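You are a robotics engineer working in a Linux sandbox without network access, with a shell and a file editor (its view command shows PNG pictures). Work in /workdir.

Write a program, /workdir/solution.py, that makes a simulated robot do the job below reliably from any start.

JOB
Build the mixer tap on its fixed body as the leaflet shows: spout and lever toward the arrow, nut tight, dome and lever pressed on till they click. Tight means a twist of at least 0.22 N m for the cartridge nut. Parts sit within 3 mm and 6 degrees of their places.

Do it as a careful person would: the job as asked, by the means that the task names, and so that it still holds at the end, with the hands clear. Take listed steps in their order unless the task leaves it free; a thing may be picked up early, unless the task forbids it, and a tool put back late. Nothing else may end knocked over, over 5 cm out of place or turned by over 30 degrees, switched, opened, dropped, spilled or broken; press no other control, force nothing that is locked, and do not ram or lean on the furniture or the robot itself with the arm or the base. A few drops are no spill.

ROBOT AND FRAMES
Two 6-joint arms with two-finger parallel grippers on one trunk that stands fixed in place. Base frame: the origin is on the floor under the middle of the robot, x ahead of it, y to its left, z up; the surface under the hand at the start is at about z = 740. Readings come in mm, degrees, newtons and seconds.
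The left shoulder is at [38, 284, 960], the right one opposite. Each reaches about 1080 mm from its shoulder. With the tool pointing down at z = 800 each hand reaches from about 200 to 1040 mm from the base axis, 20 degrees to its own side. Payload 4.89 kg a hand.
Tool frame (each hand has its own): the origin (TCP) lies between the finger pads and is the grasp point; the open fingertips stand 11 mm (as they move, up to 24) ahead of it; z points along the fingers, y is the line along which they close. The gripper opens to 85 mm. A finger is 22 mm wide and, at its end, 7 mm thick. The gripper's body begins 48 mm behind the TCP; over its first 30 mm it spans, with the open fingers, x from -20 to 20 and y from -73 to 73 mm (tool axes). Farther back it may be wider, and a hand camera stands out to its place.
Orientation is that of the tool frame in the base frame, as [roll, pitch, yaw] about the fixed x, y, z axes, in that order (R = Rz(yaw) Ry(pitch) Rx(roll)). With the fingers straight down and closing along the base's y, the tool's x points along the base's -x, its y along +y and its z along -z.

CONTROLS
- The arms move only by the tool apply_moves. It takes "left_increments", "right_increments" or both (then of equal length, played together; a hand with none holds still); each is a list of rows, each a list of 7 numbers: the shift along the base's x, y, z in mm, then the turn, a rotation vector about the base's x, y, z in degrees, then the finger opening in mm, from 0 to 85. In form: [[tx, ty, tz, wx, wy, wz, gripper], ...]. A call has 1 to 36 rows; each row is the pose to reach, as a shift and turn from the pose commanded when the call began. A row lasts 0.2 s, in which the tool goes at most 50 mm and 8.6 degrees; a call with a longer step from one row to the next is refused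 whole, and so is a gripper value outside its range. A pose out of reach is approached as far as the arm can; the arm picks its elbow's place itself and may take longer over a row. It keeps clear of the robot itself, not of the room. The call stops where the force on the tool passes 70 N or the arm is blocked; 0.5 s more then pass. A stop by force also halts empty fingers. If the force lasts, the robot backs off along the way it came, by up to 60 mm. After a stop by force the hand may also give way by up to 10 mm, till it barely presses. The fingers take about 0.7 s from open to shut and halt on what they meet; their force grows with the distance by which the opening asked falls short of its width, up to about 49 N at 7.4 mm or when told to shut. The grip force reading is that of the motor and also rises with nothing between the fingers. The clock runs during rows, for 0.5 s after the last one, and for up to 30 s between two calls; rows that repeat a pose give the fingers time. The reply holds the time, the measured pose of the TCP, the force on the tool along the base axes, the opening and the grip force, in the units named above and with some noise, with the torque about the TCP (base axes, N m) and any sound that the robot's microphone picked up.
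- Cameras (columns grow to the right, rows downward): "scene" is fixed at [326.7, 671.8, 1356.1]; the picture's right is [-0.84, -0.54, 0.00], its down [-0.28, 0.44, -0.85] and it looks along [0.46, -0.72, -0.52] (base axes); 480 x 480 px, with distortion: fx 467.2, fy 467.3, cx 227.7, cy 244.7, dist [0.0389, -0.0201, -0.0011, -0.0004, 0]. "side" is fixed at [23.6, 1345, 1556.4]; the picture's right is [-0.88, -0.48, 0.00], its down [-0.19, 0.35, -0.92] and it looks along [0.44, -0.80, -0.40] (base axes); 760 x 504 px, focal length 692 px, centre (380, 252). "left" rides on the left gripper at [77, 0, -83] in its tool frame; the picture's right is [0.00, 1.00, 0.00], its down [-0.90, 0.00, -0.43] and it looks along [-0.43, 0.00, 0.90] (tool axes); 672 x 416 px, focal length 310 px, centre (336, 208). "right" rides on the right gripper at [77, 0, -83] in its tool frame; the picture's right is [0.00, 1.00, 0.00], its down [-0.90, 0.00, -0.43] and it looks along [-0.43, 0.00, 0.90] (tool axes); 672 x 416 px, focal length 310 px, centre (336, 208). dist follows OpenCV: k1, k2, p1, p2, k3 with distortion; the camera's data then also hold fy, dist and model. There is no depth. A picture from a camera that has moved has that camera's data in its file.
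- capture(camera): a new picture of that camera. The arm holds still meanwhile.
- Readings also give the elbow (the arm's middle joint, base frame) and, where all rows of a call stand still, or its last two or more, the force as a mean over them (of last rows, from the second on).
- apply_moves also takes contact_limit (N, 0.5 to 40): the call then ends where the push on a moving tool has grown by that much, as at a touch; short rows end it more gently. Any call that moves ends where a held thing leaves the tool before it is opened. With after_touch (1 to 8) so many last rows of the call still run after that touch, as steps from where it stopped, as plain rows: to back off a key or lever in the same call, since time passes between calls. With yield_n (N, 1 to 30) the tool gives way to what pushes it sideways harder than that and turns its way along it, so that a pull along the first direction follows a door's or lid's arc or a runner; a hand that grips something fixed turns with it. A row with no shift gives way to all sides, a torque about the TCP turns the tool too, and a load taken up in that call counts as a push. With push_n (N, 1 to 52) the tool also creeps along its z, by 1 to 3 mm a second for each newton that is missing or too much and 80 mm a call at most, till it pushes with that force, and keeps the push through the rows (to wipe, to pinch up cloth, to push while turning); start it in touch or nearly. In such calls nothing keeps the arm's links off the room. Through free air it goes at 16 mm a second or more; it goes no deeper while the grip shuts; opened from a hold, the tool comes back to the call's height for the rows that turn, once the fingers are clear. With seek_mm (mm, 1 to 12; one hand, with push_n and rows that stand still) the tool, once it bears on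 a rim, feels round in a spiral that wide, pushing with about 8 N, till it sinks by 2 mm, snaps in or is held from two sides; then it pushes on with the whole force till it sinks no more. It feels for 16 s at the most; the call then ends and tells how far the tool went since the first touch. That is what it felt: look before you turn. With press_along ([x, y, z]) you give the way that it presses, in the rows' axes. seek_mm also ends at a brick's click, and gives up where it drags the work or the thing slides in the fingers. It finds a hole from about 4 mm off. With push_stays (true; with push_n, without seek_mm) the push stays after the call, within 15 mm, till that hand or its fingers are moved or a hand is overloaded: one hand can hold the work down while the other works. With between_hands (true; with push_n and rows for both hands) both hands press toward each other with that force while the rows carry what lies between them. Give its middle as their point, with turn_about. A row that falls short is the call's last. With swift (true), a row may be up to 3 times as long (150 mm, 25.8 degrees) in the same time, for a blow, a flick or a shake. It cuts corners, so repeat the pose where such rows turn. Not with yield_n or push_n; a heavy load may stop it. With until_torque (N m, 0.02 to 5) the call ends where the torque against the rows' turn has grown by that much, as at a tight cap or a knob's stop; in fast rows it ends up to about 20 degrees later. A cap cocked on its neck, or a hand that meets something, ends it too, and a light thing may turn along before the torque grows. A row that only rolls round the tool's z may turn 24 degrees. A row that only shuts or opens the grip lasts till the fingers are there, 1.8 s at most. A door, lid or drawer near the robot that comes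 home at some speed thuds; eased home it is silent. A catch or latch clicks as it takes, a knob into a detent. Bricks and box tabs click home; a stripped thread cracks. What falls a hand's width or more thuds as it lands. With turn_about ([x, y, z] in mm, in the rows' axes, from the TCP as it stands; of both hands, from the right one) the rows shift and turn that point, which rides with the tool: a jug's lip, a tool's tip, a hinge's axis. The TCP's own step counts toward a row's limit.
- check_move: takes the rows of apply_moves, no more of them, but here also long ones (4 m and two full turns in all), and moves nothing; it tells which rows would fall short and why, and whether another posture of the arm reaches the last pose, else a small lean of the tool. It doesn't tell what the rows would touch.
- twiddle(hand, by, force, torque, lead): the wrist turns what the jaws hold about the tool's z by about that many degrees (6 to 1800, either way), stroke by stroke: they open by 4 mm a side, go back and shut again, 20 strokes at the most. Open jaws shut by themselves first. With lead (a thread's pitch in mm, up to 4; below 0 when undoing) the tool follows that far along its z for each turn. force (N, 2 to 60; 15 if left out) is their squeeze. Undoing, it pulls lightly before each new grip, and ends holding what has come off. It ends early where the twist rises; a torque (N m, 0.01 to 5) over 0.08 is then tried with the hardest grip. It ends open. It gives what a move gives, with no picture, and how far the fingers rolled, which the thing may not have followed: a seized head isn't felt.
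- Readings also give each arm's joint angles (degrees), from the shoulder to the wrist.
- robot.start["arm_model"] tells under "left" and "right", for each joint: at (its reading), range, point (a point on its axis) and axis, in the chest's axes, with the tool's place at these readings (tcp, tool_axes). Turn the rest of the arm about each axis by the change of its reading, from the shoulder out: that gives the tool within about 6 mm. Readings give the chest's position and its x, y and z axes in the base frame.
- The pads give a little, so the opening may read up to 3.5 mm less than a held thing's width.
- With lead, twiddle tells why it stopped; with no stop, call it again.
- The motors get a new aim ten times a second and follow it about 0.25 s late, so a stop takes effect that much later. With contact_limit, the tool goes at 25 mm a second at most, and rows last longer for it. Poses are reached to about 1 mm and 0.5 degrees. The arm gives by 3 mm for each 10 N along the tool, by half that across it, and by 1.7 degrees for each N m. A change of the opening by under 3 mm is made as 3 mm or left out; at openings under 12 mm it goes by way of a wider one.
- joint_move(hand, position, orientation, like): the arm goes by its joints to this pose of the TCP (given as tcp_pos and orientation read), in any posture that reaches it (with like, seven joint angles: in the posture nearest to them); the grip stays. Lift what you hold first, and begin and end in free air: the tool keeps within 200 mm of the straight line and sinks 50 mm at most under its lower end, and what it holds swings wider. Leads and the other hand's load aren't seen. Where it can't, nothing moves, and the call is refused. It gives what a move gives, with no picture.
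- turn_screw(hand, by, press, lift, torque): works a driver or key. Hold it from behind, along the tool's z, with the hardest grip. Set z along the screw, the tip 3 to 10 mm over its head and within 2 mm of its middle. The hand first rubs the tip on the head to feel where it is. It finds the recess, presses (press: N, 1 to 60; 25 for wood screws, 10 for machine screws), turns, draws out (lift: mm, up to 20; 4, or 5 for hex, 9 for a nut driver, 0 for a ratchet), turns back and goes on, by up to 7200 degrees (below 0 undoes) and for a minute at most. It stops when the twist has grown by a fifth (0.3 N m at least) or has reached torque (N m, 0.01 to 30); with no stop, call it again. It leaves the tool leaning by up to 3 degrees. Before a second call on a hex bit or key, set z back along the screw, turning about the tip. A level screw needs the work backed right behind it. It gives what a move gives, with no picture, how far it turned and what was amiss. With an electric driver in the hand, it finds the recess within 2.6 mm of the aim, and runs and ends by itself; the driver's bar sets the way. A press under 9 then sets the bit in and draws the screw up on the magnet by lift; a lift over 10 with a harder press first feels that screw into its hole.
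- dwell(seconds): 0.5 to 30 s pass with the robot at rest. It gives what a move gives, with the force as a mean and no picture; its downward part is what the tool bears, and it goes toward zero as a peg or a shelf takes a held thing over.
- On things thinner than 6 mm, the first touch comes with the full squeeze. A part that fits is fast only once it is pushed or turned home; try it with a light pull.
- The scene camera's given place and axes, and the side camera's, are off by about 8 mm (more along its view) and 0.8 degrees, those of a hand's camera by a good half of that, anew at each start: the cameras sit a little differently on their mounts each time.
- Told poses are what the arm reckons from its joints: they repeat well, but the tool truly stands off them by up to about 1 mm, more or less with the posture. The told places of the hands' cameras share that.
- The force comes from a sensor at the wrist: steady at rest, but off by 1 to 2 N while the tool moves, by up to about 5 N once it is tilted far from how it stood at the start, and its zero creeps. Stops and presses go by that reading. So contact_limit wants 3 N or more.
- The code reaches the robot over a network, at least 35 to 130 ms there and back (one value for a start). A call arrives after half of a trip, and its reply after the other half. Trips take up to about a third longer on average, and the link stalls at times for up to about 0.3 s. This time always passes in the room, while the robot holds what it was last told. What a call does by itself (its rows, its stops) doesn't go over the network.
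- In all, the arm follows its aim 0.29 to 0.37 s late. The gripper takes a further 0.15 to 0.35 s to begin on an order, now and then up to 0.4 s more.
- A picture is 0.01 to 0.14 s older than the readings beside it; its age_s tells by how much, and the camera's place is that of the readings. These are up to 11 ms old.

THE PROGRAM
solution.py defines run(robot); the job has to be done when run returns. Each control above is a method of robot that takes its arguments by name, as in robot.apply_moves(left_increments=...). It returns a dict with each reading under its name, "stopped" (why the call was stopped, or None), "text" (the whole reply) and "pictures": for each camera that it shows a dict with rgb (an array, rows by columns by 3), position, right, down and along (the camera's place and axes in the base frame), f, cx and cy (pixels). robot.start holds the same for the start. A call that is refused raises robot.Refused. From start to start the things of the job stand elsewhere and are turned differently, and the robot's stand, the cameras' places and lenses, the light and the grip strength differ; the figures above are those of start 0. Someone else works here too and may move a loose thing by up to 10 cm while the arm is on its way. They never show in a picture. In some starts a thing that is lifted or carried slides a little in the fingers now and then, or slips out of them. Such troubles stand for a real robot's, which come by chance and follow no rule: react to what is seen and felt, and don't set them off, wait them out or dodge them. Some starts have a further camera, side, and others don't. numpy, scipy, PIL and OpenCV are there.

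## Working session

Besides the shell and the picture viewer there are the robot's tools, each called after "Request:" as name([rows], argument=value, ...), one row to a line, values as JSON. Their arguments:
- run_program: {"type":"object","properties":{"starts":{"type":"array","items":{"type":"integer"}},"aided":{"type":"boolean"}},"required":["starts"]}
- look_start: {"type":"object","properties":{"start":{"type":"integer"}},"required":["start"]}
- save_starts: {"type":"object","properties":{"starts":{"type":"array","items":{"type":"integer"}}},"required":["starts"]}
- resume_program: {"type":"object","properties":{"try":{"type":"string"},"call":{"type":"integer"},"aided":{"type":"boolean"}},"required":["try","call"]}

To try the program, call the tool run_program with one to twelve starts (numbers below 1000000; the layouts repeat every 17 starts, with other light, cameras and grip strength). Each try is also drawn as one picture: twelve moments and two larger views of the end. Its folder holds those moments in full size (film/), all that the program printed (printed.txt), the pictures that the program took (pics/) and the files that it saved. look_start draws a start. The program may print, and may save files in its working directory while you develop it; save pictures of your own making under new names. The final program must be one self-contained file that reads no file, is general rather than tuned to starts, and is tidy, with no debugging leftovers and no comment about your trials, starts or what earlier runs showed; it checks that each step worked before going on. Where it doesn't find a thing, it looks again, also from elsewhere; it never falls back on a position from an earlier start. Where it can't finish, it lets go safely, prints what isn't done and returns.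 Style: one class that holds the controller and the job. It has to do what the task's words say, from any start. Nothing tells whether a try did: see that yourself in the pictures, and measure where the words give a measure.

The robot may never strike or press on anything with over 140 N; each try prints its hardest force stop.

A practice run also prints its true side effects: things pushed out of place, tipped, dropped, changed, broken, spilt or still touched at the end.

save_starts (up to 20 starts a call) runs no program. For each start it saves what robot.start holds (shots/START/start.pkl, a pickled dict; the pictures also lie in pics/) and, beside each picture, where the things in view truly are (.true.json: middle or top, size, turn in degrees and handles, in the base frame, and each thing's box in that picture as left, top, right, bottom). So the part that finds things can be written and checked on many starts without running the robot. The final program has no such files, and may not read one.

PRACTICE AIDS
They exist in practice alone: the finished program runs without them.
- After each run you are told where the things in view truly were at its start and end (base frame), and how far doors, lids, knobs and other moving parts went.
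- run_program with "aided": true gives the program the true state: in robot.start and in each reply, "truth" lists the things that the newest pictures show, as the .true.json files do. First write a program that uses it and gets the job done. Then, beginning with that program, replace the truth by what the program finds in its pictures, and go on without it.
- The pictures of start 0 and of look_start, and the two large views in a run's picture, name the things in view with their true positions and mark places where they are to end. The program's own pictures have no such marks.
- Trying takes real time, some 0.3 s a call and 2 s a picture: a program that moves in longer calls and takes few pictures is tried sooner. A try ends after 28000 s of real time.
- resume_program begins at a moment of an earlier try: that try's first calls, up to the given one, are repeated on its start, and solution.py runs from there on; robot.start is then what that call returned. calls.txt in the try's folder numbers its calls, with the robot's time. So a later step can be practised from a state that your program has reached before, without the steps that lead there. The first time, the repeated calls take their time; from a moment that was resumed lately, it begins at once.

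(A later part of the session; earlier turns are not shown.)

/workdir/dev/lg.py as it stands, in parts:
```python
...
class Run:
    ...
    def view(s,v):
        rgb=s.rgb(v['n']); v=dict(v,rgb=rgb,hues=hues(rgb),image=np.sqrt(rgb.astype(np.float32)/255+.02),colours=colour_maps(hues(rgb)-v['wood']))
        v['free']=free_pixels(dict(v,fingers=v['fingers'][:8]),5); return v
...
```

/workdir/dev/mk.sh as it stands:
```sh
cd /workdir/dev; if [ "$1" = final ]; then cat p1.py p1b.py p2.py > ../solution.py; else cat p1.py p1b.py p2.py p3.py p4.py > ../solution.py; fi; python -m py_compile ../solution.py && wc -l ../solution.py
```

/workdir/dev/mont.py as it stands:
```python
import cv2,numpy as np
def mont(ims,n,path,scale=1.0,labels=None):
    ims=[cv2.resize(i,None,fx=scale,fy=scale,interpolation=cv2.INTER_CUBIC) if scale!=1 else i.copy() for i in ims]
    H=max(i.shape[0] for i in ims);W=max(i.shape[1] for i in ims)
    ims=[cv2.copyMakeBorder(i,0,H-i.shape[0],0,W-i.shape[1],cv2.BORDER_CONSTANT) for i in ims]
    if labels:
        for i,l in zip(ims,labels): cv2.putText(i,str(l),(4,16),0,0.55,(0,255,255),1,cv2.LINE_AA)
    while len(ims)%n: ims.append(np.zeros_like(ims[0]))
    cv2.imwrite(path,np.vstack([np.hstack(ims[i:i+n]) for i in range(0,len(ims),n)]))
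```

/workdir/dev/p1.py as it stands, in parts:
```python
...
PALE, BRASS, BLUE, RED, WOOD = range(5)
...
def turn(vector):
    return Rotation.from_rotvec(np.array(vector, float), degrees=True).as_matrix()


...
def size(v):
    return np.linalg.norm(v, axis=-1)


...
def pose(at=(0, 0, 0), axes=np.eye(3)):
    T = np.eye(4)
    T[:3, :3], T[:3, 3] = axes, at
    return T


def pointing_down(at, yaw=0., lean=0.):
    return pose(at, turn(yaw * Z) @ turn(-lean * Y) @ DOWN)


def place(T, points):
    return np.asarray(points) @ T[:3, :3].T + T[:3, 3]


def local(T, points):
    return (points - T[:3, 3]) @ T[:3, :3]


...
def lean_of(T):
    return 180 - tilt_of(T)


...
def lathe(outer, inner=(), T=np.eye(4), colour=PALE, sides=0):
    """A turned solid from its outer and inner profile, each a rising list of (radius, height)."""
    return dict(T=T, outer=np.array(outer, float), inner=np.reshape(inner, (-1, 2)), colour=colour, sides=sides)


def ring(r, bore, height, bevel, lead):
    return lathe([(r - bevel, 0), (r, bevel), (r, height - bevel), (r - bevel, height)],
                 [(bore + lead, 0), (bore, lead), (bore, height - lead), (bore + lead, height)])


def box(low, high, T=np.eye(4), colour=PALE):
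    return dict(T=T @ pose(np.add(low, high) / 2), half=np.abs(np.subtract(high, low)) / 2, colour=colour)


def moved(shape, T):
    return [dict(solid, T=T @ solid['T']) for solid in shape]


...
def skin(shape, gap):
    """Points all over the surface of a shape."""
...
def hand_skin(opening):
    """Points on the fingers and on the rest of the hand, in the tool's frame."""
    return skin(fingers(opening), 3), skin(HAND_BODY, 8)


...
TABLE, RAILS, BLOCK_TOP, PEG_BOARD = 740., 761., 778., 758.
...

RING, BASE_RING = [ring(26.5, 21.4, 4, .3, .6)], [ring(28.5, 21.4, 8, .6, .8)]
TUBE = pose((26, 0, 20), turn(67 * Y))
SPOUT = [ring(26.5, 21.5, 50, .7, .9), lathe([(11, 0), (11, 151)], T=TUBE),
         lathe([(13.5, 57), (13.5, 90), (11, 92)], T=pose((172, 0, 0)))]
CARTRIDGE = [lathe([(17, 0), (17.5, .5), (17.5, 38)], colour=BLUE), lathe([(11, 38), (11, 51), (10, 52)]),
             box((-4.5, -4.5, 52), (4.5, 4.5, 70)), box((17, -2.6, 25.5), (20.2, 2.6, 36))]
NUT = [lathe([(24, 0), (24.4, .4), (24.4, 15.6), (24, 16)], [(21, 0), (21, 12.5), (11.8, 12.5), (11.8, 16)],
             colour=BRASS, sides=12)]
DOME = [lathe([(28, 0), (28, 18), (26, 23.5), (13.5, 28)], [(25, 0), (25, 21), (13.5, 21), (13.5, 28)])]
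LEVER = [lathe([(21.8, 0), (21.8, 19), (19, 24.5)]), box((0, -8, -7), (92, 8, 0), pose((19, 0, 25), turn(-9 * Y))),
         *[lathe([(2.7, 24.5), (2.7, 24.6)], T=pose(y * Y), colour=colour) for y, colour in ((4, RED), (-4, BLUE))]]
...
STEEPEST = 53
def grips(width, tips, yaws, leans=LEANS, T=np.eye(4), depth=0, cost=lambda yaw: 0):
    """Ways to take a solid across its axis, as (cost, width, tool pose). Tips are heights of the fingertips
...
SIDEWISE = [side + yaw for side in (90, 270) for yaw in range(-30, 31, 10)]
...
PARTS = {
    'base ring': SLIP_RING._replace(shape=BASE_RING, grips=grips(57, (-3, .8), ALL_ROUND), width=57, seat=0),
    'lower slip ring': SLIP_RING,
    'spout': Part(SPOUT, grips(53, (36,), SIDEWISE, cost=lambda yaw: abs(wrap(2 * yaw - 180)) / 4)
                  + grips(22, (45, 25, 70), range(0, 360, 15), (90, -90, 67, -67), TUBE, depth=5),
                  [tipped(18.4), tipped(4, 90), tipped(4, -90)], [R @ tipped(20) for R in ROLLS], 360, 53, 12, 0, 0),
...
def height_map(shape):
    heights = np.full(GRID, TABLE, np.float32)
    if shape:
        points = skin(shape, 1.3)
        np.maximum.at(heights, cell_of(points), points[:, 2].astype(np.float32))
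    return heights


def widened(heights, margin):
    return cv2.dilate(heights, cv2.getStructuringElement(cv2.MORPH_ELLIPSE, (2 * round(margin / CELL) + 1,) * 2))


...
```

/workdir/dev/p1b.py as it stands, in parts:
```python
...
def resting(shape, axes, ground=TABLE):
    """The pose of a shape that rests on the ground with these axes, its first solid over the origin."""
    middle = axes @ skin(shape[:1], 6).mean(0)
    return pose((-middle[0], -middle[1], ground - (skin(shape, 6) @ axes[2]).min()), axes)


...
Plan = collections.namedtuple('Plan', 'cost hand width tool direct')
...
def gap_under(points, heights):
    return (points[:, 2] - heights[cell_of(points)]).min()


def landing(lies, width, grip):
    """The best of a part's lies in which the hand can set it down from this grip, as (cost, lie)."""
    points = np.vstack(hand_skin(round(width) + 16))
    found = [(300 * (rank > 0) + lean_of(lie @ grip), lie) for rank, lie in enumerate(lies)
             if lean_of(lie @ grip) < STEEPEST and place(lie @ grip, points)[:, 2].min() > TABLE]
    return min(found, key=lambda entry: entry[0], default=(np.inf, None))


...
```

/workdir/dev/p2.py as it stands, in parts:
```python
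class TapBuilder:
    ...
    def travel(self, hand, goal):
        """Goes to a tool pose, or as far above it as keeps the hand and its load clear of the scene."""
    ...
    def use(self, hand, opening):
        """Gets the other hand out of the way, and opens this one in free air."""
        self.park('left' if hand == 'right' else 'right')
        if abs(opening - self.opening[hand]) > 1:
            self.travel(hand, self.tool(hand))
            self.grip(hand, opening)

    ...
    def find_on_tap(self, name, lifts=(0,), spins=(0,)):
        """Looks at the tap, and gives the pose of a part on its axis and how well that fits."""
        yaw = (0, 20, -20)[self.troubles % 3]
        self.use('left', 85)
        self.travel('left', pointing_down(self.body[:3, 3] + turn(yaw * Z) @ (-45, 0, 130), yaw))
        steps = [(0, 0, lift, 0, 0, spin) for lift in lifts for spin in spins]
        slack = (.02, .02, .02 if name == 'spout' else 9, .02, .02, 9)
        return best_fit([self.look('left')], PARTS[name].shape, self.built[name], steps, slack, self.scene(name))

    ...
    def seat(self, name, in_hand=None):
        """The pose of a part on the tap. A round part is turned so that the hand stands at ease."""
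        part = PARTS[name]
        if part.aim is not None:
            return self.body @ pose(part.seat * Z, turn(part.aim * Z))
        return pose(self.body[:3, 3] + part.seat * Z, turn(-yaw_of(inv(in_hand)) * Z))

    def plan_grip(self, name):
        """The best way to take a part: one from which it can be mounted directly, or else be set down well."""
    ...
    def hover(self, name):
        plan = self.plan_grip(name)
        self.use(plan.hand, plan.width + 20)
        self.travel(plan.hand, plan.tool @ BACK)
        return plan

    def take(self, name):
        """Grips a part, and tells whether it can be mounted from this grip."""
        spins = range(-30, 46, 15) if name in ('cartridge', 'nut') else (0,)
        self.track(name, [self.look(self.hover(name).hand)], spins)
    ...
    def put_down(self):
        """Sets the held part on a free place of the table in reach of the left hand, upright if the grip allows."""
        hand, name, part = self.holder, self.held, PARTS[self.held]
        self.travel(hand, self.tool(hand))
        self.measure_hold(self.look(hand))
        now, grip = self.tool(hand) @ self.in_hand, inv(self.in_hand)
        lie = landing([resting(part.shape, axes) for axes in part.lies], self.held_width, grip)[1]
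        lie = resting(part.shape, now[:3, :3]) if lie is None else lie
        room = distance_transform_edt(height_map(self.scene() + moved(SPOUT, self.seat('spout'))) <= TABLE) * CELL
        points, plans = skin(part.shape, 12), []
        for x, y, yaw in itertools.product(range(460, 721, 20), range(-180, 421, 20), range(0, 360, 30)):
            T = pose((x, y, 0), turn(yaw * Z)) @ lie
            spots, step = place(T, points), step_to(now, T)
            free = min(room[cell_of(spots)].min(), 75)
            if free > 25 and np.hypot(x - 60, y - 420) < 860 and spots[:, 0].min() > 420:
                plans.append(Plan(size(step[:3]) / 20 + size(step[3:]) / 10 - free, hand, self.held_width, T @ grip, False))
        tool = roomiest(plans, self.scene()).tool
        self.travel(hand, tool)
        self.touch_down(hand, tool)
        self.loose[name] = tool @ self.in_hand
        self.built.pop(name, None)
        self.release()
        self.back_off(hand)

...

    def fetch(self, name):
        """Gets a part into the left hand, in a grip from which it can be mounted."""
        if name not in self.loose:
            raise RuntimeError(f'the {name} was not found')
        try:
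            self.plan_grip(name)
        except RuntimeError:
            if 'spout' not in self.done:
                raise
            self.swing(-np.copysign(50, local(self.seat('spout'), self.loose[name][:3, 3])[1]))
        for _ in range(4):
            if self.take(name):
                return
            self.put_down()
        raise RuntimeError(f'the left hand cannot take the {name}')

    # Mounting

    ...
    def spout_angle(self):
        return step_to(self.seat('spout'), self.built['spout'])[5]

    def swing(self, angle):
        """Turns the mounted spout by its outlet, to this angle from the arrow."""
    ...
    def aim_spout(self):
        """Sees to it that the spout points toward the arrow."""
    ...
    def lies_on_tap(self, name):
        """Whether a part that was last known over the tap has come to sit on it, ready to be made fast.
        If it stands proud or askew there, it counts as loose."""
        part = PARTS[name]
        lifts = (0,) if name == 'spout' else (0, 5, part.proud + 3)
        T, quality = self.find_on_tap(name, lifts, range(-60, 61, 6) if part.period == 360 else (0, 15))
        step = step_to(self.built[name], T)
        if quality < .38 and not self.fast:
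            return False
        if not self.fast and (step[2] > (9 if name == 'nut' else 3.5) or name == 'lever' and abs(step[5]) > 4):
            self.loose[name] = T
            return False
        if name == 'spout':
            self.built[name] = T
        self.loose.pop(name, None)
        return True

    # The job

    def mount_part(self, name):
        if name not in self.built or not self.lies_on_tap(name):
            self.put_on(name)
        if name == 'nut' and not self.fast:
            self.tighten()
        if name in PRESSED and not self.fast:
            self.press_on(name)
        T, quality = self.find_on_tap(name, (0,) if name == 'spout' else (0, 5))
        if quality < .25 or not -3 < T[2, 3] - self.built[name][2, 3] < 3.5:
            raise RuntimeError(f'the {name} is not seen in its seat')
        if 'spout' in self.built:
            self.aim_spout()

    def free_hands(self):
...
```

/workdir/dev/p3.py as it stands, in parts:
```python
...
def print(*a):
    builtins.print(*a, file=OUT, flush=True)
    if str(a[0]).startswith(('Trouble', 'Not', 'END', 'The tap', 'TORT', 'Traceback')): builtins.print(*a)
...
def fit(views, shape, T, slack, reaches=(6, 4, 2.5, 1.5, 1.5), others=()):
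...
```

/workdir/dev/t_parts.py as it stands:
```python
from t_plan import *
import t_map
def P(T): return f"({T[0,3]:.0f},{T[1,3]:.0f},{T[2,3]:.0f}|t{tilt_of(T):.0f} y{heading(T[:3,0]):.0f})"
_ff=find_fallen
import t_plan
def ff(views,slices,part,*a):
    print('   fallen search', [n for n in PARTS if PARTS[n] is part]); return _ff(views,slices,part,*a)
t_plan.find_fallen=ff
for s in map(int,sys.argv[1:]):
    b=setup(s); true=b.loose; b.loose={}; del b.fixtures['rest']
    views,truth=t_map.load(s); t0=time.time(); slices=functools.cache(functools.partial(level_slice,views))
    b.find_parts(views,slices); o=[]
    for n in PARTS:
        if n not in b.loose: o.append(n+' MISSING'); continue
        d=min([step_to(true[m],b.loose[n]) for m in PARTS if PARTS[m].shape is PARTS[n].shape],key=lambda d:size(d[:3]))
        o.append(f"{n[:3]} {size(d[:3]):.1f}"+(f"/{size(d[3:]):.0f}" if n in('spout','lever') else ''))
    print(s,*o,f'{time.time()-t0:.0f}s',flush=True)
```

View /workdir/runs/022_start60/film.png

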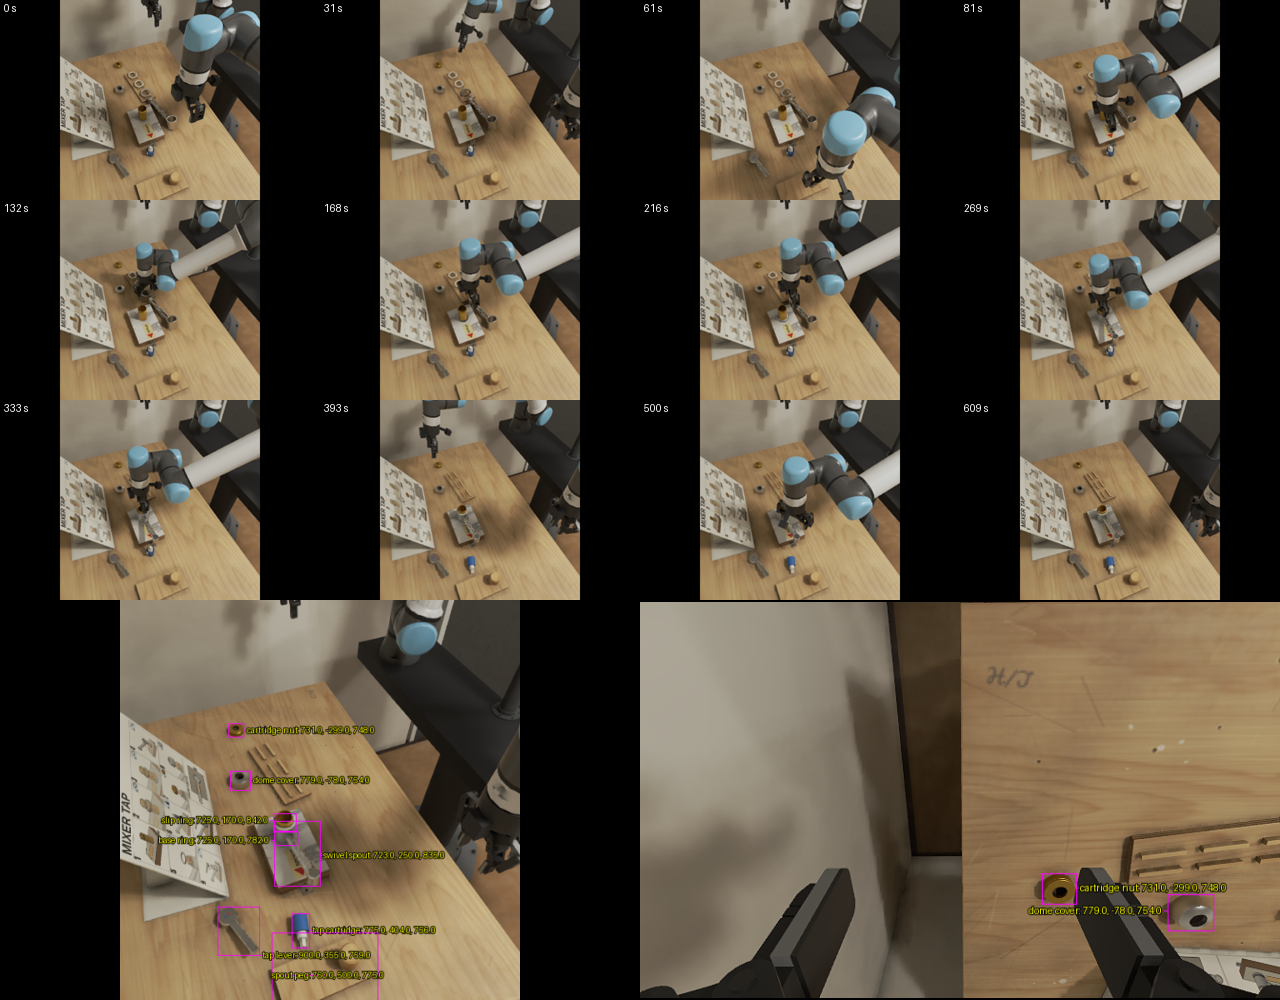

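```bash
cd /workdir/dev && python lg.py 64 4 3 62 63 65 66 67:hold 68:hold 70 && python -c "
from PIL import Image; print(Image.open('/tmp/a.png').size)"
```

```text
(2532, 2520)
```

View /tmp/a.png

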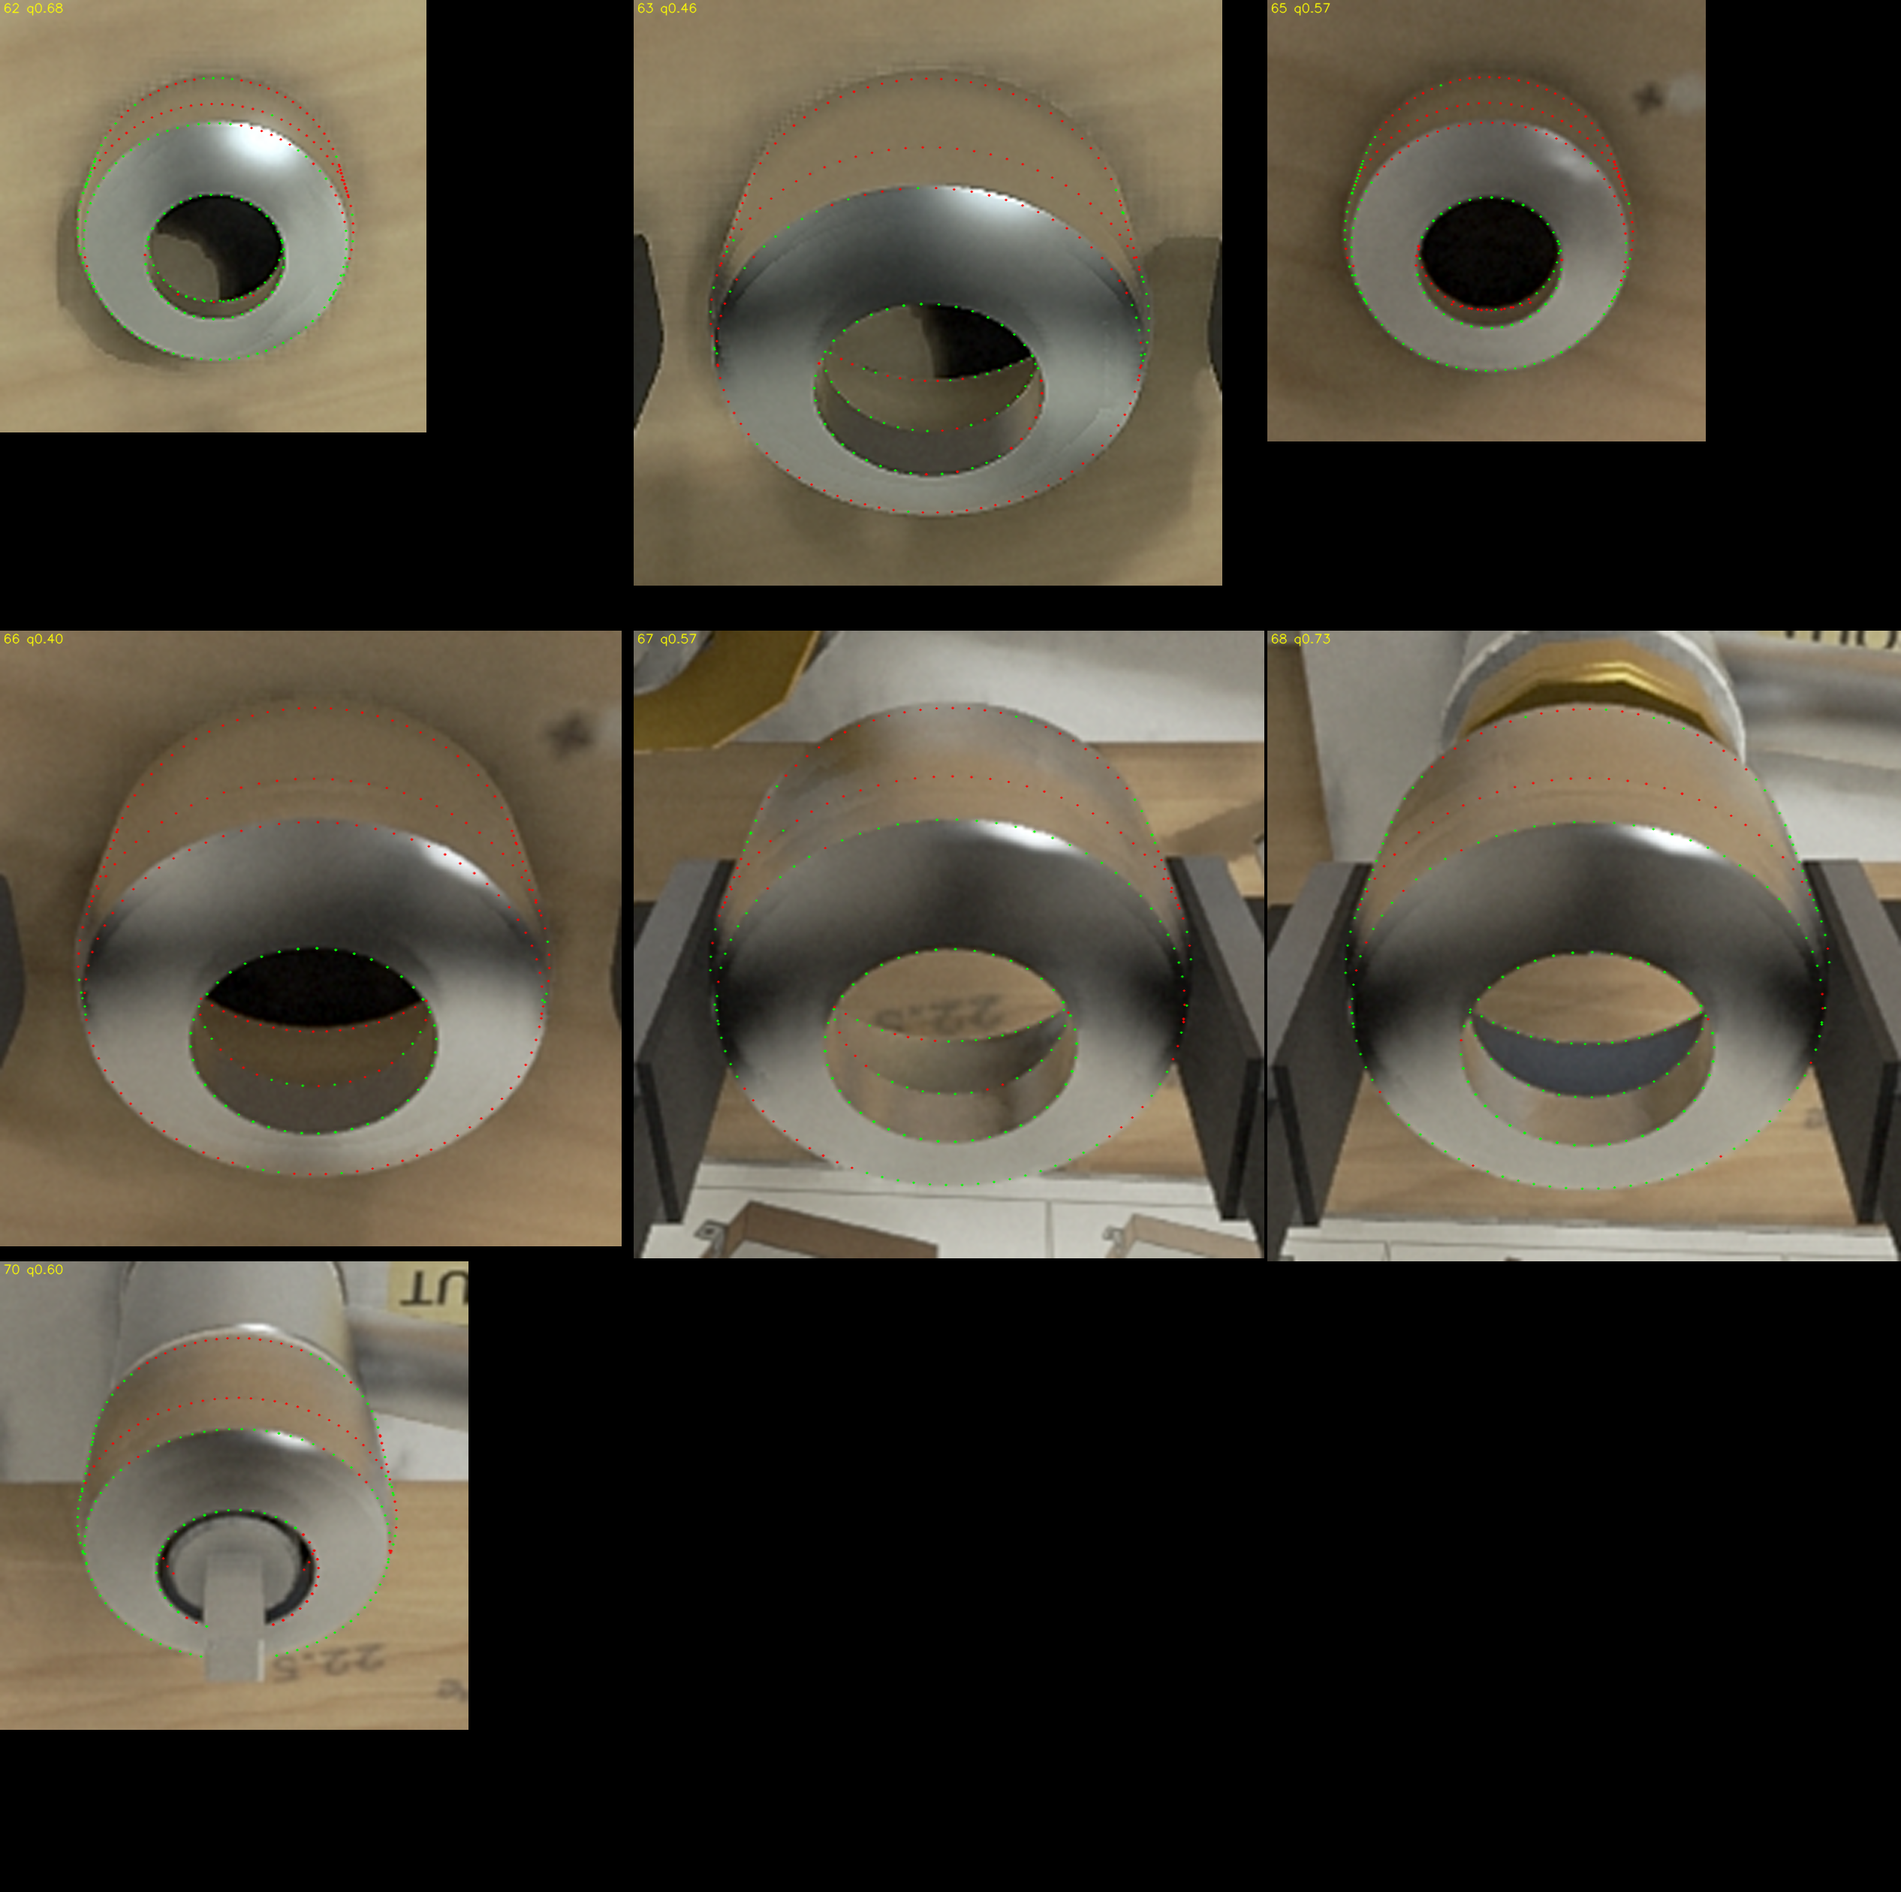

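```bash
cd /workdir/dev && cat > t_opt.py <<'E'
from lg import *
which=sys.argv[1]
def same(a,b): return len(a)==len(b) and 'outer' in a[0] and a[0]['outer'].shape==b[0]['outer'].shape and abs(a[0]['outer'][0,0]-b[0]['outer'][0,0])<.3
if which=='dome':
    p0=np.array([28,18,26,23.5,13.5,28,25,21.]); ref=DOME
    mk=lambda p:[lathe([(p[0],0),(p[0],p[1]),(p[2],p[3]),(p[4],p[5])],[(p[6],0),(p[6],p[7]),(p[4],p[7]),(p[4],p[5])])]
if which=='lever':
    p0=np.array([21.8,19,19,24.5,8,7,92,19,25,9]); ref=LEVER
    mk=lambda p:[lathe([(p[0],0),(p[0],p[1]),(p[2],p[3])]),box((0,-p[4],-p[5]),(p[6],p[4],0),pose((p[7],0,p[8]),turn(-p[9]*Y))),*[lathe([(2.7,p[3]),(2.7,p[3]+.1)],T=pose(y*Y),colour=c) for y,c in((4,RED),(-4,BLUE))]]
E=[]
for tag in ('53','55','56','57','64'):
    r=Run(tag)
    for e in r.log:
        if same(e['shape'],ref) and e['who'] in('track','follow_up') and e['q']>.3: E.append(([r.view(v) for v in e['views']],e['T'],e['others']))
print(len(E))
def score(p):
    return np.mean([fit(V,mk(p),T,(3,3,.02,.02,.02,5),(2.5,1.5,1.5),[])[1] for V,T,o in E])
p=p0.copy(); best=score(p); print(best)
for d in (.6,.3,.3,.15):
    for k in range(len(p)):
        for s in (d,-d):
            moved_=False
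            while True:
                q=p.copy(); q[k]+=s; v=score(q)
                if v>best+.001: p,best,moved_=q,v,True
                else: break
            if moved_: break
    print(d,p,round(best,3),flush=True)
E
(OMP_NUM_THREADS=1 python t_opt.py dome > /tmp/o1 2>&1 &  OMP_NUM_THREADS=1 python t_opt.py lever > /tmp/o2 2>&1; wait); cat /tmp/o1 /tmp/o2
```

```text
30
0.40711546344098637
0.6 [28.6 18.  26.6 23.5 13.5 28.6 25.  21. ] 0.515
0.3 [28.6 18.  26.6 23.5 13.5 28.3 24.7 21. ] 0.526
0.3 [28.6 18.  26.6 23.5 13.5 28.3 24.7 21. ] 0.526
0.15 [28.6  18.   26.45 23.65 13.5  28.3  24.7  21.  ] 0.539
12
0.5198102555052885
0.6 [22.4 18.4 19.  24.5  8.6  7.  92.  19.6 23.8  9. ] 0.642
0.3 [22.4 18.7 19.  24.5  8.6  7.  92.  19.  23.8  9. ] 0.647
0.3 [22.4 18.7 19.  24.5  8.6  7.  91.7 19.  23.5  9. ] 0.65
0.15 [22.25 18.85 19.15 24.35  8.6   7.   91.7  18.85 23.5   9.  ] 0.671
```

```bash
cd /workdir/dev && sed -i "s/abs(a\[0\]\['outer'\]\[0,0\]-b\[0\]\['outer'\]\[0,0\])<.3/abs(a[0]['outer']-b[0]['outer']).max()<.1/" t_opt.py && python - <<'E'
s=open('t_opt.py').read()
s=s.replace("E=[]","""if which=='nut':
    p0=np.array([24.4,.4,16,21,12.5,11.8]); ref=NUT
    mk=lambda p:[lathe([(p[0]-p[1],0),(p[0],p[1]),(p[0],p[2]-p[1]),(p[0]-p[1],p[2])],[(p[3],0),(p[3],p[4]),(p[5],p[4]),(p[5],p[2])],colour=BRASS,sides=12)]
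if which=='base':
    p0=np.array([28.5,21.4,8,.6,.8]); ref=BASE_RING; mk=lambda p:[ring(*p)]
if which=='spout':
    p0=np.array([26.5,21.5,50,.7,.9,20,67,11,151,13.5,57,90,11,92,172]); ref=SPOUT
    mk=lambda p:[ring(*p[:5]),lathe([(p[7],0),(p[7],p[8])],T=pose((26,0,p[5]),turn(p[6]*Y))),lathe([(p[9],p[10]),(p[9],p[11]),(p[12],p[13])],T=pose((p[14],0,0)))]
E=[]""").replace("(3,3,.02,.02,.02,5),(2.5","(3,3,.02,.02,.02,5) if which!='spout' else (3,3,.1,.3,.3,3),(2.5").replace("('53','55','56','57','64')","('53','55','56','57','60','64')")
open('t_opt.py','w').write(s)
E
( (for w in dome nut base; do OMP_NUM_THREADS=1 python t_opt.py $w; done) > /tmp/o1 2>&1 &  OMP_NUM_THREADS=1 timeout 500 python t_opt.py spout > /tmp/o2 2>&1; wait); cat /tmp/o1 /tmp/o2
```

```text
20
0.4890476805865728
0.6 [28.6 16.2 26.6 23.5 13.5 28.6 25.  21. ] 0.646
0.3 [28.6 16.2 26.3 24.1 13.5 28.6 25.  21.3] 0.682
0.3 [28.6 16.2 26.3 24.1 13.5 28.6 25.  21.3] 0.682
0.15 [28.45 16.2  26.3  24.1  13.35 28.6  25.   21.6 ] 0.712
24
0.6662564778721518
0.6 [24.4 -0.2 16.  22.2 13.1 11.8] 0.702
0.3 [24.4 -0.2 16.  22.5 12.8 11.8] 0.707
0.3 [24.4 -0.2 16.  22.5 12.8 11.8] 0.707
0.15 [24.4  -0.2  16.   22.5  12.8  11.65] 0.71
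12
0.5444975829921926
0.6 [29.1 21.4  8.   0.6  0.8] 0.711
0.3 [29.1 21.4  8.   0.6  0.8] 0.711
0.3 [29.1 21.4  8.   0.6  0.8] 0.711
0.15 [28.95 21.25  8.15  0.6   0.95] 0.752
20
0.5644879842088065
0.6 [ 26.5  20.9  50.6   0.7   0.9  20.6  67.   11.  151.   13.5  57.   90.   11.   92.  172. ] 0.603
0.3 [ 26.5  20.9  50.3   0.4   1.2  20.9  66.1  11.3 151.   13.5  57.   90.   11.   92.  172. ] 0.631
0.3 [ 26.5  20.9  50.3   0.4   0.9  20.6  66.7  11.3 151.   13.5  57.   90.   11.   92.  172. ] 0.641
0.15 [ 26.5   21.05  50.15   0.4    0.9   20.45  66.7   11.3  151.    13.5   57.    90.    11.    92.   172.  ] 0.648
```

```bash
cd /workdir/dev && python - <<'E'
s=open('t_opt.py').read()
s=s.replace("E=[]","""if which=='slip':
    p0=np.array([26.5,21.4,4,.3,.6]); ref=RING; mk=lambda p:[ring(*p)]
if which=='cart':
    p0=np.array([17.5,38,11,51,10,52,4.5,70]); ref=CARTRIDGE
    mk=lambda p:[lathe([(17,0),(p[0],.5),(p[0],p[1])],colour=BLUE),lathe([(p[2],p[1]),(p[2],p[3]),(p[4],p[5])]),box((-p[6],-p[6],p[5]),(p[6],p[6],p[7]))]
E=[]""")
open('t_opt.py','w').write(s)
E
( OMP_NUM_THREADS=1 python t_opt.py slip > /tmp/o1 2>&1 &  OMP_NUM_THREADS=1 timeout 500 python t_opt.py cart > /tmp/o2 2>&1; wait); cat /tmp/o1 /tmp/o2
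```

```text
33
0.6043568214112606
0.6 [27.1 21.4  3.4  0.3  0.6] 0.728
0.3 [27.1 21.4  3.4  0.3  0.3] 0.739
0.3 [27.1 21.4  3.4  0.3  0.3] 0.739
0.15 [27.1  21.4   3.4   0.15  0.3 ] 0.746
38
0.7071551255694893
0.6 [17.5 37.4 11.  51.  10.  51.4  4.5 68.8] 0.729
0.3 [17.5 37.1 11.  51.  10.  51.4  4.5 68.8] 0.73
0.3 [17.5 37.1 11.  51.  10.  51.4  4.5 68.8] 0.73
0.15 [17.5  37.25 11.15 50.55  9.85 51.4   4.5  68.8 ] 0.751
```

```bash
cd /workdir/dev && python - <<'E'
def sub(f,*pairs):
    s=open(f).read()
    for a,b in pairs:
        assert s.count(a)==1,(s.count(a),a)
        s=s.replace(a,b)
    open(f,'w').write(s)
open('sub.py','w').write('''def sub(f,*pairs):
    s=open(f).read()
    for a,b in pairs:
        assert s.count(a)==1,(s.count(a),a)
        s=s.replace(a,b)
    open(f,'w').write(s)
''')
sub('p1.py',
("[ring(26.5, 21.4, 4, .3, .6)], [ring(28.5, 21.4, 8, .6, .8)]","[ring(27, 21.4, 3.6, .2, .3)], [ring(29, 21.3, 8.1, .6, .9)]"),
("TUBE = pose((26, 0, 20), turn(67 * Y))","TUBE = pose((26, 0, 20.3), turn(67 * Y))"),
("ring(26.5, 21.5, 50, .7, .9)","ring(26.5, 21.1, 50.1, .4, .9)"),
("grips(53, (36,), SIDEWISE","grips(53, (36.2,), SIDEWISE"),
("""NUT = [lathe([(24, 0), (24.4, .4), (24.4, 15.6), (24, 16)], [(21, 0), (21, 12.5), (11.8, 12.5), (11.8, 16)],
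             colour=BRASS, sides=12)]""","""NUT = [lathe([(24.4, 0), (24.4, 16)], [(22.3, 0), (22.3, 12.8), (11.7, 12.8), (11.7, 16)], colour=BRASS, sides=12)]"""),
("DOME = [lathe([(28, 0), (28, 18), (26, 23.5), (13.5, 28)], [(25, 0), (25, 21), (13.5, 21), (13.5, 28)])]",
 "DOME = [lathe([(28.5, 0), (28.5, 16.2), (26.3, 24.1), (13.4, 28.5)], [(25, 0), (25, 21.5), (13.4, 21.5), (13.4, 28.5)])]"),
("LEVER = [lathe([(21.8, 0), (21.8, 19), (19, 24.5)]), box((0, -8, -7), (92, 8, 0), pose((19, 0, 25), turn(-9 * Y))),",
 "LEVER = [lathe([(22.2, 0), (22.2, 19), (19, 24.5)]), box((0, -8.5, -7), (92, 8.5, 0), pose((19, 0, 23.5), turn(-9 * Y))),"),
)
sub('p1b.py',
("""    points = np.vstack(hand_skin(round(width) + 16))
    found = [(300 * (rank > 0) + lean_of(lie @ grip), lie) for rank, lie in enumerate(lies)
             if lean_of(lie @ grip) < STEEPEST and place(lie @ grip, points)[:, 2].min() > TABLE]
""","""    spread, body = hand_skin(round(width) + 20)
    found = [(300 * (rank > 0) + lean_of(lie @ grip), lie) for rank, lie in enumerate(lies)
             if lean_of(lie @ grip) < STEEPEST and place(lie @ grip, spread)[:, 2].min() > TABLE
             and place(lie @ grip, body)[:, 2].min() > TABLE + 10]
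"""))
sub('p2.py',
("""        lie = landing([resting(part.shape, axes) for axes in part.lies], self.held_width, grip)[1]
        lie = resting(part.shape, now[:3, :3]) if lie is None else lie
""","""        lies = [landing([resting(part.shape, axes) for axes in part.lies], self.held_width, grip),
                (600, resting(part.shape, now[:3, :3]))]
"""),
("""        for x, y, yaw in itertools.product(range(460, 721, 20), range(-180, 421, 20), range(0, 360, 30)):
""","""        for (cost, lie), x, y, yaw in itertools.product(lies, range(460, 721, 20), range(-180, 421, 20), range(0, 360, 30)):
"""),
("""            if free > 25 and np.hypot(x - 60, y - 420) < 860 and spots[:, 0].min() > 420:
                plans.append(Plan(size(step[:3]) / 20 + size(step[3:]) / 10 - free, hand, self.held_width, T @ grip, False))
""","""            if cost < np.inf and free > 25 and np.hypot(x - 60, y - 420) < 860 and spots[:, 0].min() > 420:
                cost += size(step[:3]) / 20 + size(step[3:]) / 10 - free
                plans.append(Plan(cost, hand, self.held_width, T @ grip, False))
"""),
("""        try:
            self.plan_grip(name)
        except RuntimeError:
            if 'spout' not in self.done:
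                raise
            self.swing(-np.copysign(50, local(self.seat('spout'), self.loose[name][:3, 3])[1]))
        for _ in range(4):
""","""        if 'spout' in self.done and self.spout_hinders(name):
            self.swing(-np.copysign(50, local(self.seat('spout'), self.loose[name][:3, 3])[1]))
        for _ in range(4):
"""),
("""    def fetch(self, name):
""","""    def spout_hinders(self, name):
        \"\"\"Whether a part lies close under the mounted spout, or the hands have no room to take it.\"\"\"
        shadow = widened(height_map(moved(SPOUT[1:], self.built['spout'])), 35)
        with contextlib.suppress(RuntimeError):
            self.plan_grip(name)
            return gap_under(place(self.loose[name], skin(PARTS[name].shape, 6)), shadow) < -30
        return True

    def fetch(self, name):
"""),
("""        yaw = (0, 20, -20)[self.troubles % 3]
        self.use('left', 85)
        self.travel('left', pointing_down(self.body[:3, 3] + turn(yaw * Z) @ (-45, 0, 130), yaw))
        steps = [(0, 0, lift, 0, 0, spin) for lift in lifts for spin in spins]
        slack = (.02, .02, .02 if name == 'spout' else 9, .02, .02, 9)
""","""        if name == 'spout':
            tool, slack = self.built[name] @ pointing_down((110, 0, 150), 180), (1, 1, .02, .02, .02, 9)
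        else:
            yaw, slack = (0, 20, -20)[self.troubles % 3], (.02, .02, 9, .02, .02, 9)
            tool = pointing_down(self.body[:3, 3] + turn(yaw * Z) @ (-45, 0, 130), yaw)
        self.use('left', 85)
        self.travel('left', tool)
        steps = [(0, 0, lift, 0, 0, spin) for lift in lifts for spin in spins]
"""),
("""        for _ in range(4):
            T, quality = self.find_on_tap('spout', spins=(-3, 0, 3))
            if quality > .25:
                self.built['spout'] = T
            if abs(self.spout_angle()) < 1.5:
                return
""","""        for tolerance in (1, 1.5, 2, 3):
            T, quality = self.find_on_tap('spout', spins=(-3, 0, 3))
            if quality < .25:
                raise RuntimeError('the spout is not seen in its seat')
            self.built['spout'] = T
            if abs(self.spout_angle()) < tolerance:
                return
"""),
("""        T, quality = self.find_on_tap(name, (0,) if name == 'spout' else (0, 5))
        if quality < .25 or not -3 < T[2, 3] - self.built[name][2, 3] < 3.5:
            raise RuntimeError(f'the {name} is not seen in its seat')
        if 'spout' in self.built:
            self.aim_spout()
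""","""        if name != 'spout':
            T, quality = self.find_on_tap(name, (0, 5))
            if quality < .25 or not -3 < T[2, 3] - self.built[name][2, 3] < 3.5:
                raise RuntimeError(f'the {name} is not seen in its seat')
        if name in ('spout', 'lever') or 'spout' in self.done and abs(self.spout_angle()) > 3:
            self.aim_spout()
"""),
)
sub('p1b.py',("default=(np.inf, None))","default=(np.inf, lies[0]))"))
E
cat > p4.py <<'E'
TORTURE = {}
E
sh mk.sh && python t_plan.py | cut -c1-220 && (OMP_NUM_THREADS=1 python t_parts.py 0 3 10 > /tmp/o1 2>&1 &  OMP_NUM_THREADS=1 python t_parts.py 13 14 16 > /tmp/o2 2>&1; wait); cat /tmp/o1 /tmp/o2
```

```text
1375 ../solution.py
0 bas D c2 w57 y10 l0; low r c72 w53 y170 l0; spo D c9 w53 y-90 l0; upp r c72 w53 y-0 l0; car D c1 w9 y-90 l0; nut r c86 w49 y-165 l8; dom l c102 w56 y90 l16; lev D c1 w44 y-0 l0; 2s
1 bas D c1 w57 y170 l0; low D c2 w53 y180 l0; spo D c3 w53 y-90 l0; upp D c2 w53 y180 l0; car D c2 w9 y90 l0; nut D c0 w49 y165 l0; dom D c0 w56 y-30 l0; lev D c0 w44 y180 l0; 2s
2 bas D c2 w57 y10 l0; low D c2 w53 y0 l0; spo D c22 w53 y-90 l0; upp D c2 w53 y0 l0; car r c70 w36 y180 l0; nut D c0 w49 y-105 l0; dom D c0 w56 y15 l0; lev D c2 w44 y-0 l0; 2s
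3 bas D c2 w57 y10 l0; low D c2 w53 y0 l0; spo D c22 w53 y-90 l0; upp D c2 w53 y0 l0; car r c70 w36 y150 l0; nut D c0 w49 y135 l0; dom r c86 w56 y75 l8; lev D c0 w44 y180 l0; 2s
4 bas D c2 w57 y170 l0; low D c2 w53 y180 l0; spo D c10 w53 y100 l0; upp D c2 w53 y180 l0; car l c86 w36 y-160 l8; nut D c4 w49 y-75 l0; dom D c0 w56 y135 l0; lev D c2 w44 y180 l0; 2s
5 bas D c2 w57 y10 l0; low r c72 w53 y0 l0; spo D c6 w53 y90 l0; upp r c72 w53 y0 l0; car l c70 w36 y150 l0; nut r c70 w49 y-105 l0; dom l c86 w56 y-45 l8; lev D c0 w44 y180 l0; 2s
6 bas D c2 w57 y10 l0; low D c2 w53 y-0 l0; spo D c20 w53 y90 l0; upp r c72 w53 y-0 l0; car r c70 w9 y90 l0; nut r c70 w49 y-165 l0; dom r c70 w56 y-120 l0; lev l c88 w44 y180 l8; 2s
7 bas D c2 w57 y10 l0; low D c2 w53 y0 l0; spo D c21 w53 y-90 l0; upp r c72 w53 y0 l0; car D c1 w9 y-90 l0; nut D c0 w49 y-15 l0; dom r c70 w56 y30 l0; lev D c1 w44 y180 l0; 2s
8 bas D c1 w57 y10 l0; low D c2 w53 y-0 l0; spo D c19 w53 y-90 l0; upp D c2 w53 y-0 l0; car l c70 w36 y70 l0; nut r c70 w49 y15 l0; dom r c70 w56 y75 l0; lev D c2 w44 y0 l0; 2s
9 bas D c2 w57 y10 l0; low D c2 w53 y-0 l0; spo D c22 w53 y-90 l0; upp D c2 w53 y-0 l0; car l c170 w36 y0 l40; nut r c70 w49 y45 l0; dom D c0 w56 y45 l0; lev D c9 w44 y-30 l0; 4s
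10 bas D c2 w57 y170 l0; low D c2 w53 y180 l0; spo D c15 w53 y-90 l0; upp D c2 w53 y180 l0; car D c1 w9 y180 l0; nut D c0 w49 y-75 l0; dom r c70 w56 y-60 l0; lev D c0 w44 y180 l0; 2s
11 bas D c1 w57 y10 l0; low D c1 w53 y10 l0; spo D c20 w53 y-90 l0; upp r c71 w53 y10 l0; car D c0 w9 y90 l0; nut D c0 w49 y-165 l0; dom r c70 w56 y180 l0; lev D c1 w44 y180 l0; 2s
12 bas D c2 w57 y10 l0; low D c2 w53 y-0 l0; spo D c14 w53 y-90 l0; upp D c2 w53 y-0 l0; car r c70 w36 y150 l0; nut D c0 w49 y-105 l0; dom D c0 w56 y-60 l0; lev D c2 w44 y-0 l0; 2s
13 bas D c1 w57 y10 l0; low D c1 w53 y10 l0; spo D c5 w53 y-90 l0; upp D c2 w53 y0 l0; car D c1 w9 y-90 l0; nut D c4 w49 y165 l0; dom r c70 w56 y-90 l0; lev D c7 w44 y-20 l0; 2s
14 bas D c1 w57 y10 l0; low D c2 w53 y0 l0; spo D c4 w53 y-90 l0; upp r c72 w53 y0 l0; car l c102 w36 y-10 l16; nut l c87 w49 y165 l8; dom r c70 w56 y15 l0; lev l c124 w44 y-170 l24; 3s
15 bas D c1 w57 y170 l0; low D c1 w53 y170 l0; spo D c4 w53 y-90 l0; upp D c2 w53 y180 l0; car l c86 w36 y70 l8; nut r c70 w49 y-75 l0; dom r c119 w56 y60 l24; lev D c1 w44 y180 l0; 2s
16 bas D c2 w57 y10 l0; low D c2 w53 y-0 l0; spo D c26 w53 y-90 l0; upp D c2 w53 y-0 l0; car D c1 w9 y-90 l0; nut D c0 w49 y-135 l0; dom r c70 w56 y15 l0; lev D c1 w44 y180 l0; 2s
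0 bas 1.5 low 0.3 spo 1.0/1 upp 0.2 car 0.5 nut 0.4 dom 0.7 lev 0.5/0 47s
3 bas 1.1 low 1.1 spo 1.9/1 upp 1.0 car 1.2 nut 1.1 dom 1.5 lev 1.5/0 47s
10 bas 0.5 low 0.9 spo 5.4/2 upp 0.4 car 1.5 nut 0.6 dom 0.8 lev 2.9/0 46s
13 bas 0.3 low 0.9 spo 2.7/1 upp 0.5 car 1.2 nut 0.9 dom 1.7 lev 1.1/0 47s
14 bas 0.3 low 0.4 spo 2.4/1 upp 0.4 car 0.4 nut 2.6 dom 0.6 lev 2.1/0 46s
16 bas 0.4 low 0.7 spo 1.7/1 upp 0.5 car 1.1 nut 0.8 dom 0.3 lev 1.6/0 45s
```

```bash
cd /workdir/dev && cat > p4.py <<'E'
TORTURE = {'nut': [('tap', -30, 0)], 'lever': [('drop', 560, 250, 60, [0, 48, 0])]}
E
sh mk.sh
```

```text
1375 ../solution.py
```

Request:
run_program(starts=[77,65])

```text
start 77: the program ran to its end; ended at 1502 s after 620 calls; force stops 0; side effects: none; picture: runs/023_start77/film.png
truly, at the start (base frame, mm): base ring middle [651.0, 9.0, 765.0], turned -82.0 degrees; slip ring middle [662.0, -75.0, 763.0], turned -82.0 degrees; slip ring middle [674.0, -160.0, 763.0], turned -82.0 degrees; swivel spout middle [618.0, 168.0, 768.0], turned 105.0 degrees; tap cartridge middle [754.0, 346.0, 775.0], turned 109.0 degrees; cartridge nut middle [731.0, -299.0, 748.0], turned -39.0 degrees; dome cover middle [779.0, -78.0, 754.0], turned -50.0 degrees; tap lever middle [900.0, 355.0, 759.0], turned -71.0 degrees; ring rest middle [662.0, -75.0, 750.0], turned -82.0 degrees; spout peg middle [760.0, 500.0, 775.0], turned -90.0 degrees
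truly, at the end (base frame, mm): base ring middle [725.0, 170.0, 782.0], turned -27.0 degrees; slip ring middle [725.0, 170.0, 842.0], turned 1.0 degrees; slip ring middle [725.0, 170.0, 788.0], turned -5.0 degrees; swivel spout middle [725.0, 250.0, 836.0], turned -90.0 degrees; tap cartridge middle [724.0, 169.0, 857.0], turned -90.0 degrees; cartridge nut middle [725.0, 170.0, 856.0], turned 149.0 degrees; dome cover middle [725.0, 170.0, 859.0], turned 115.0 degrees; tap lever middle [725.0, 214.0, 894.0], turned -90.0 degrees; spout peg middle [760.0, 500.0, 775.0], turned -90.0 degrees
Trouble with the cartridge: the cartridge does not go on.
Trouble with the cartridge: the cartridge left the fingers.
Trouble with the nut: the nut is not where it was seen.
TORTURE nut tap [-30, 0]
Trouble with the nut: tortured.
TORTURE lever drop [560, 250, 60, [0, 48, 0]]
Trouble with the lever: tortured.
The tap is built.
END t=1502 cpu=342 pics=166 troubles=5

start 65: the program ran to its end; ended at 1833 s after 738 calls; force stops 0; side effects: none; picture: runs/023_start65/film.png
truly, at the start (base frame, mm): base ring middle [668.0, -35.0, 765.0], turned -68.0 degrees; slip ring middle [700.0, -113.0, 763.0], turned -68.0 degrees; slip ring middle [732.0, -192.0, 763.0], turned -68.0 degrees; swivel spout middle [858.0, 493.0, 804.0], turned 176.0 degrees; tap cartridge middle [899.0, -4.0, 775.0], turned 103.0 degrees; cartridge nut middle [926.0, 115.0, 748.0], turned 172.0 degrees; dome cover middle [844.0, -134.0, 754.0], turned -6.0 degrees; tap lever middle [863.0, 328.0, 759.0], turned -168.0 degrees; ring rest middle [700.0, -113.0, 750.0], turned -68.0 degrees
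truly, at the end (base frame, mm): base ring middle [775.0, 119.0, 782.0], turned -9.0 degrees; slip ring middle [775.0, 120.0, 842.0], turned -9.0 degrees; slip ring middle [775.0, 119.0, 788.0], turned -54.0 degrees; swivel spout middle [836.0, 171.0, 836.0], turned -140.0 degrees; tap cartridge middle [774.0, 120.0, 857.0], turned -90.0 degrees; cartridge nut middle [775.0, 120.0, 856.0], turned -169.0 degrees; dome cover middle [775.0, 120.0, 859.0], turned -47.0 degrees; tap lever middle [686.0, 319.0, 752.0], turned -80.0 degrees; spout peg middle [831.0, 495.0, 775.0], turned -93.0 degrees
TORTURE nut tap [-30, 0]
Trouble with the nut: tortured.
TORTURE lever drop [560, 250, 60, [0, 48, 0]]
Trouble with the lever: tortured.
Trouble with the lever: no hand has room.
Trouble with the lever: no hand has room.
Trouble with the lever: no hand has room.
Trouble with the lever: no hand has room.
Trouble with the lever: no hand has room.
Trouble with the lever: no hand has room.
Not done: lever.
END t=1833 cpu=666 pics=199 troubles=8
```

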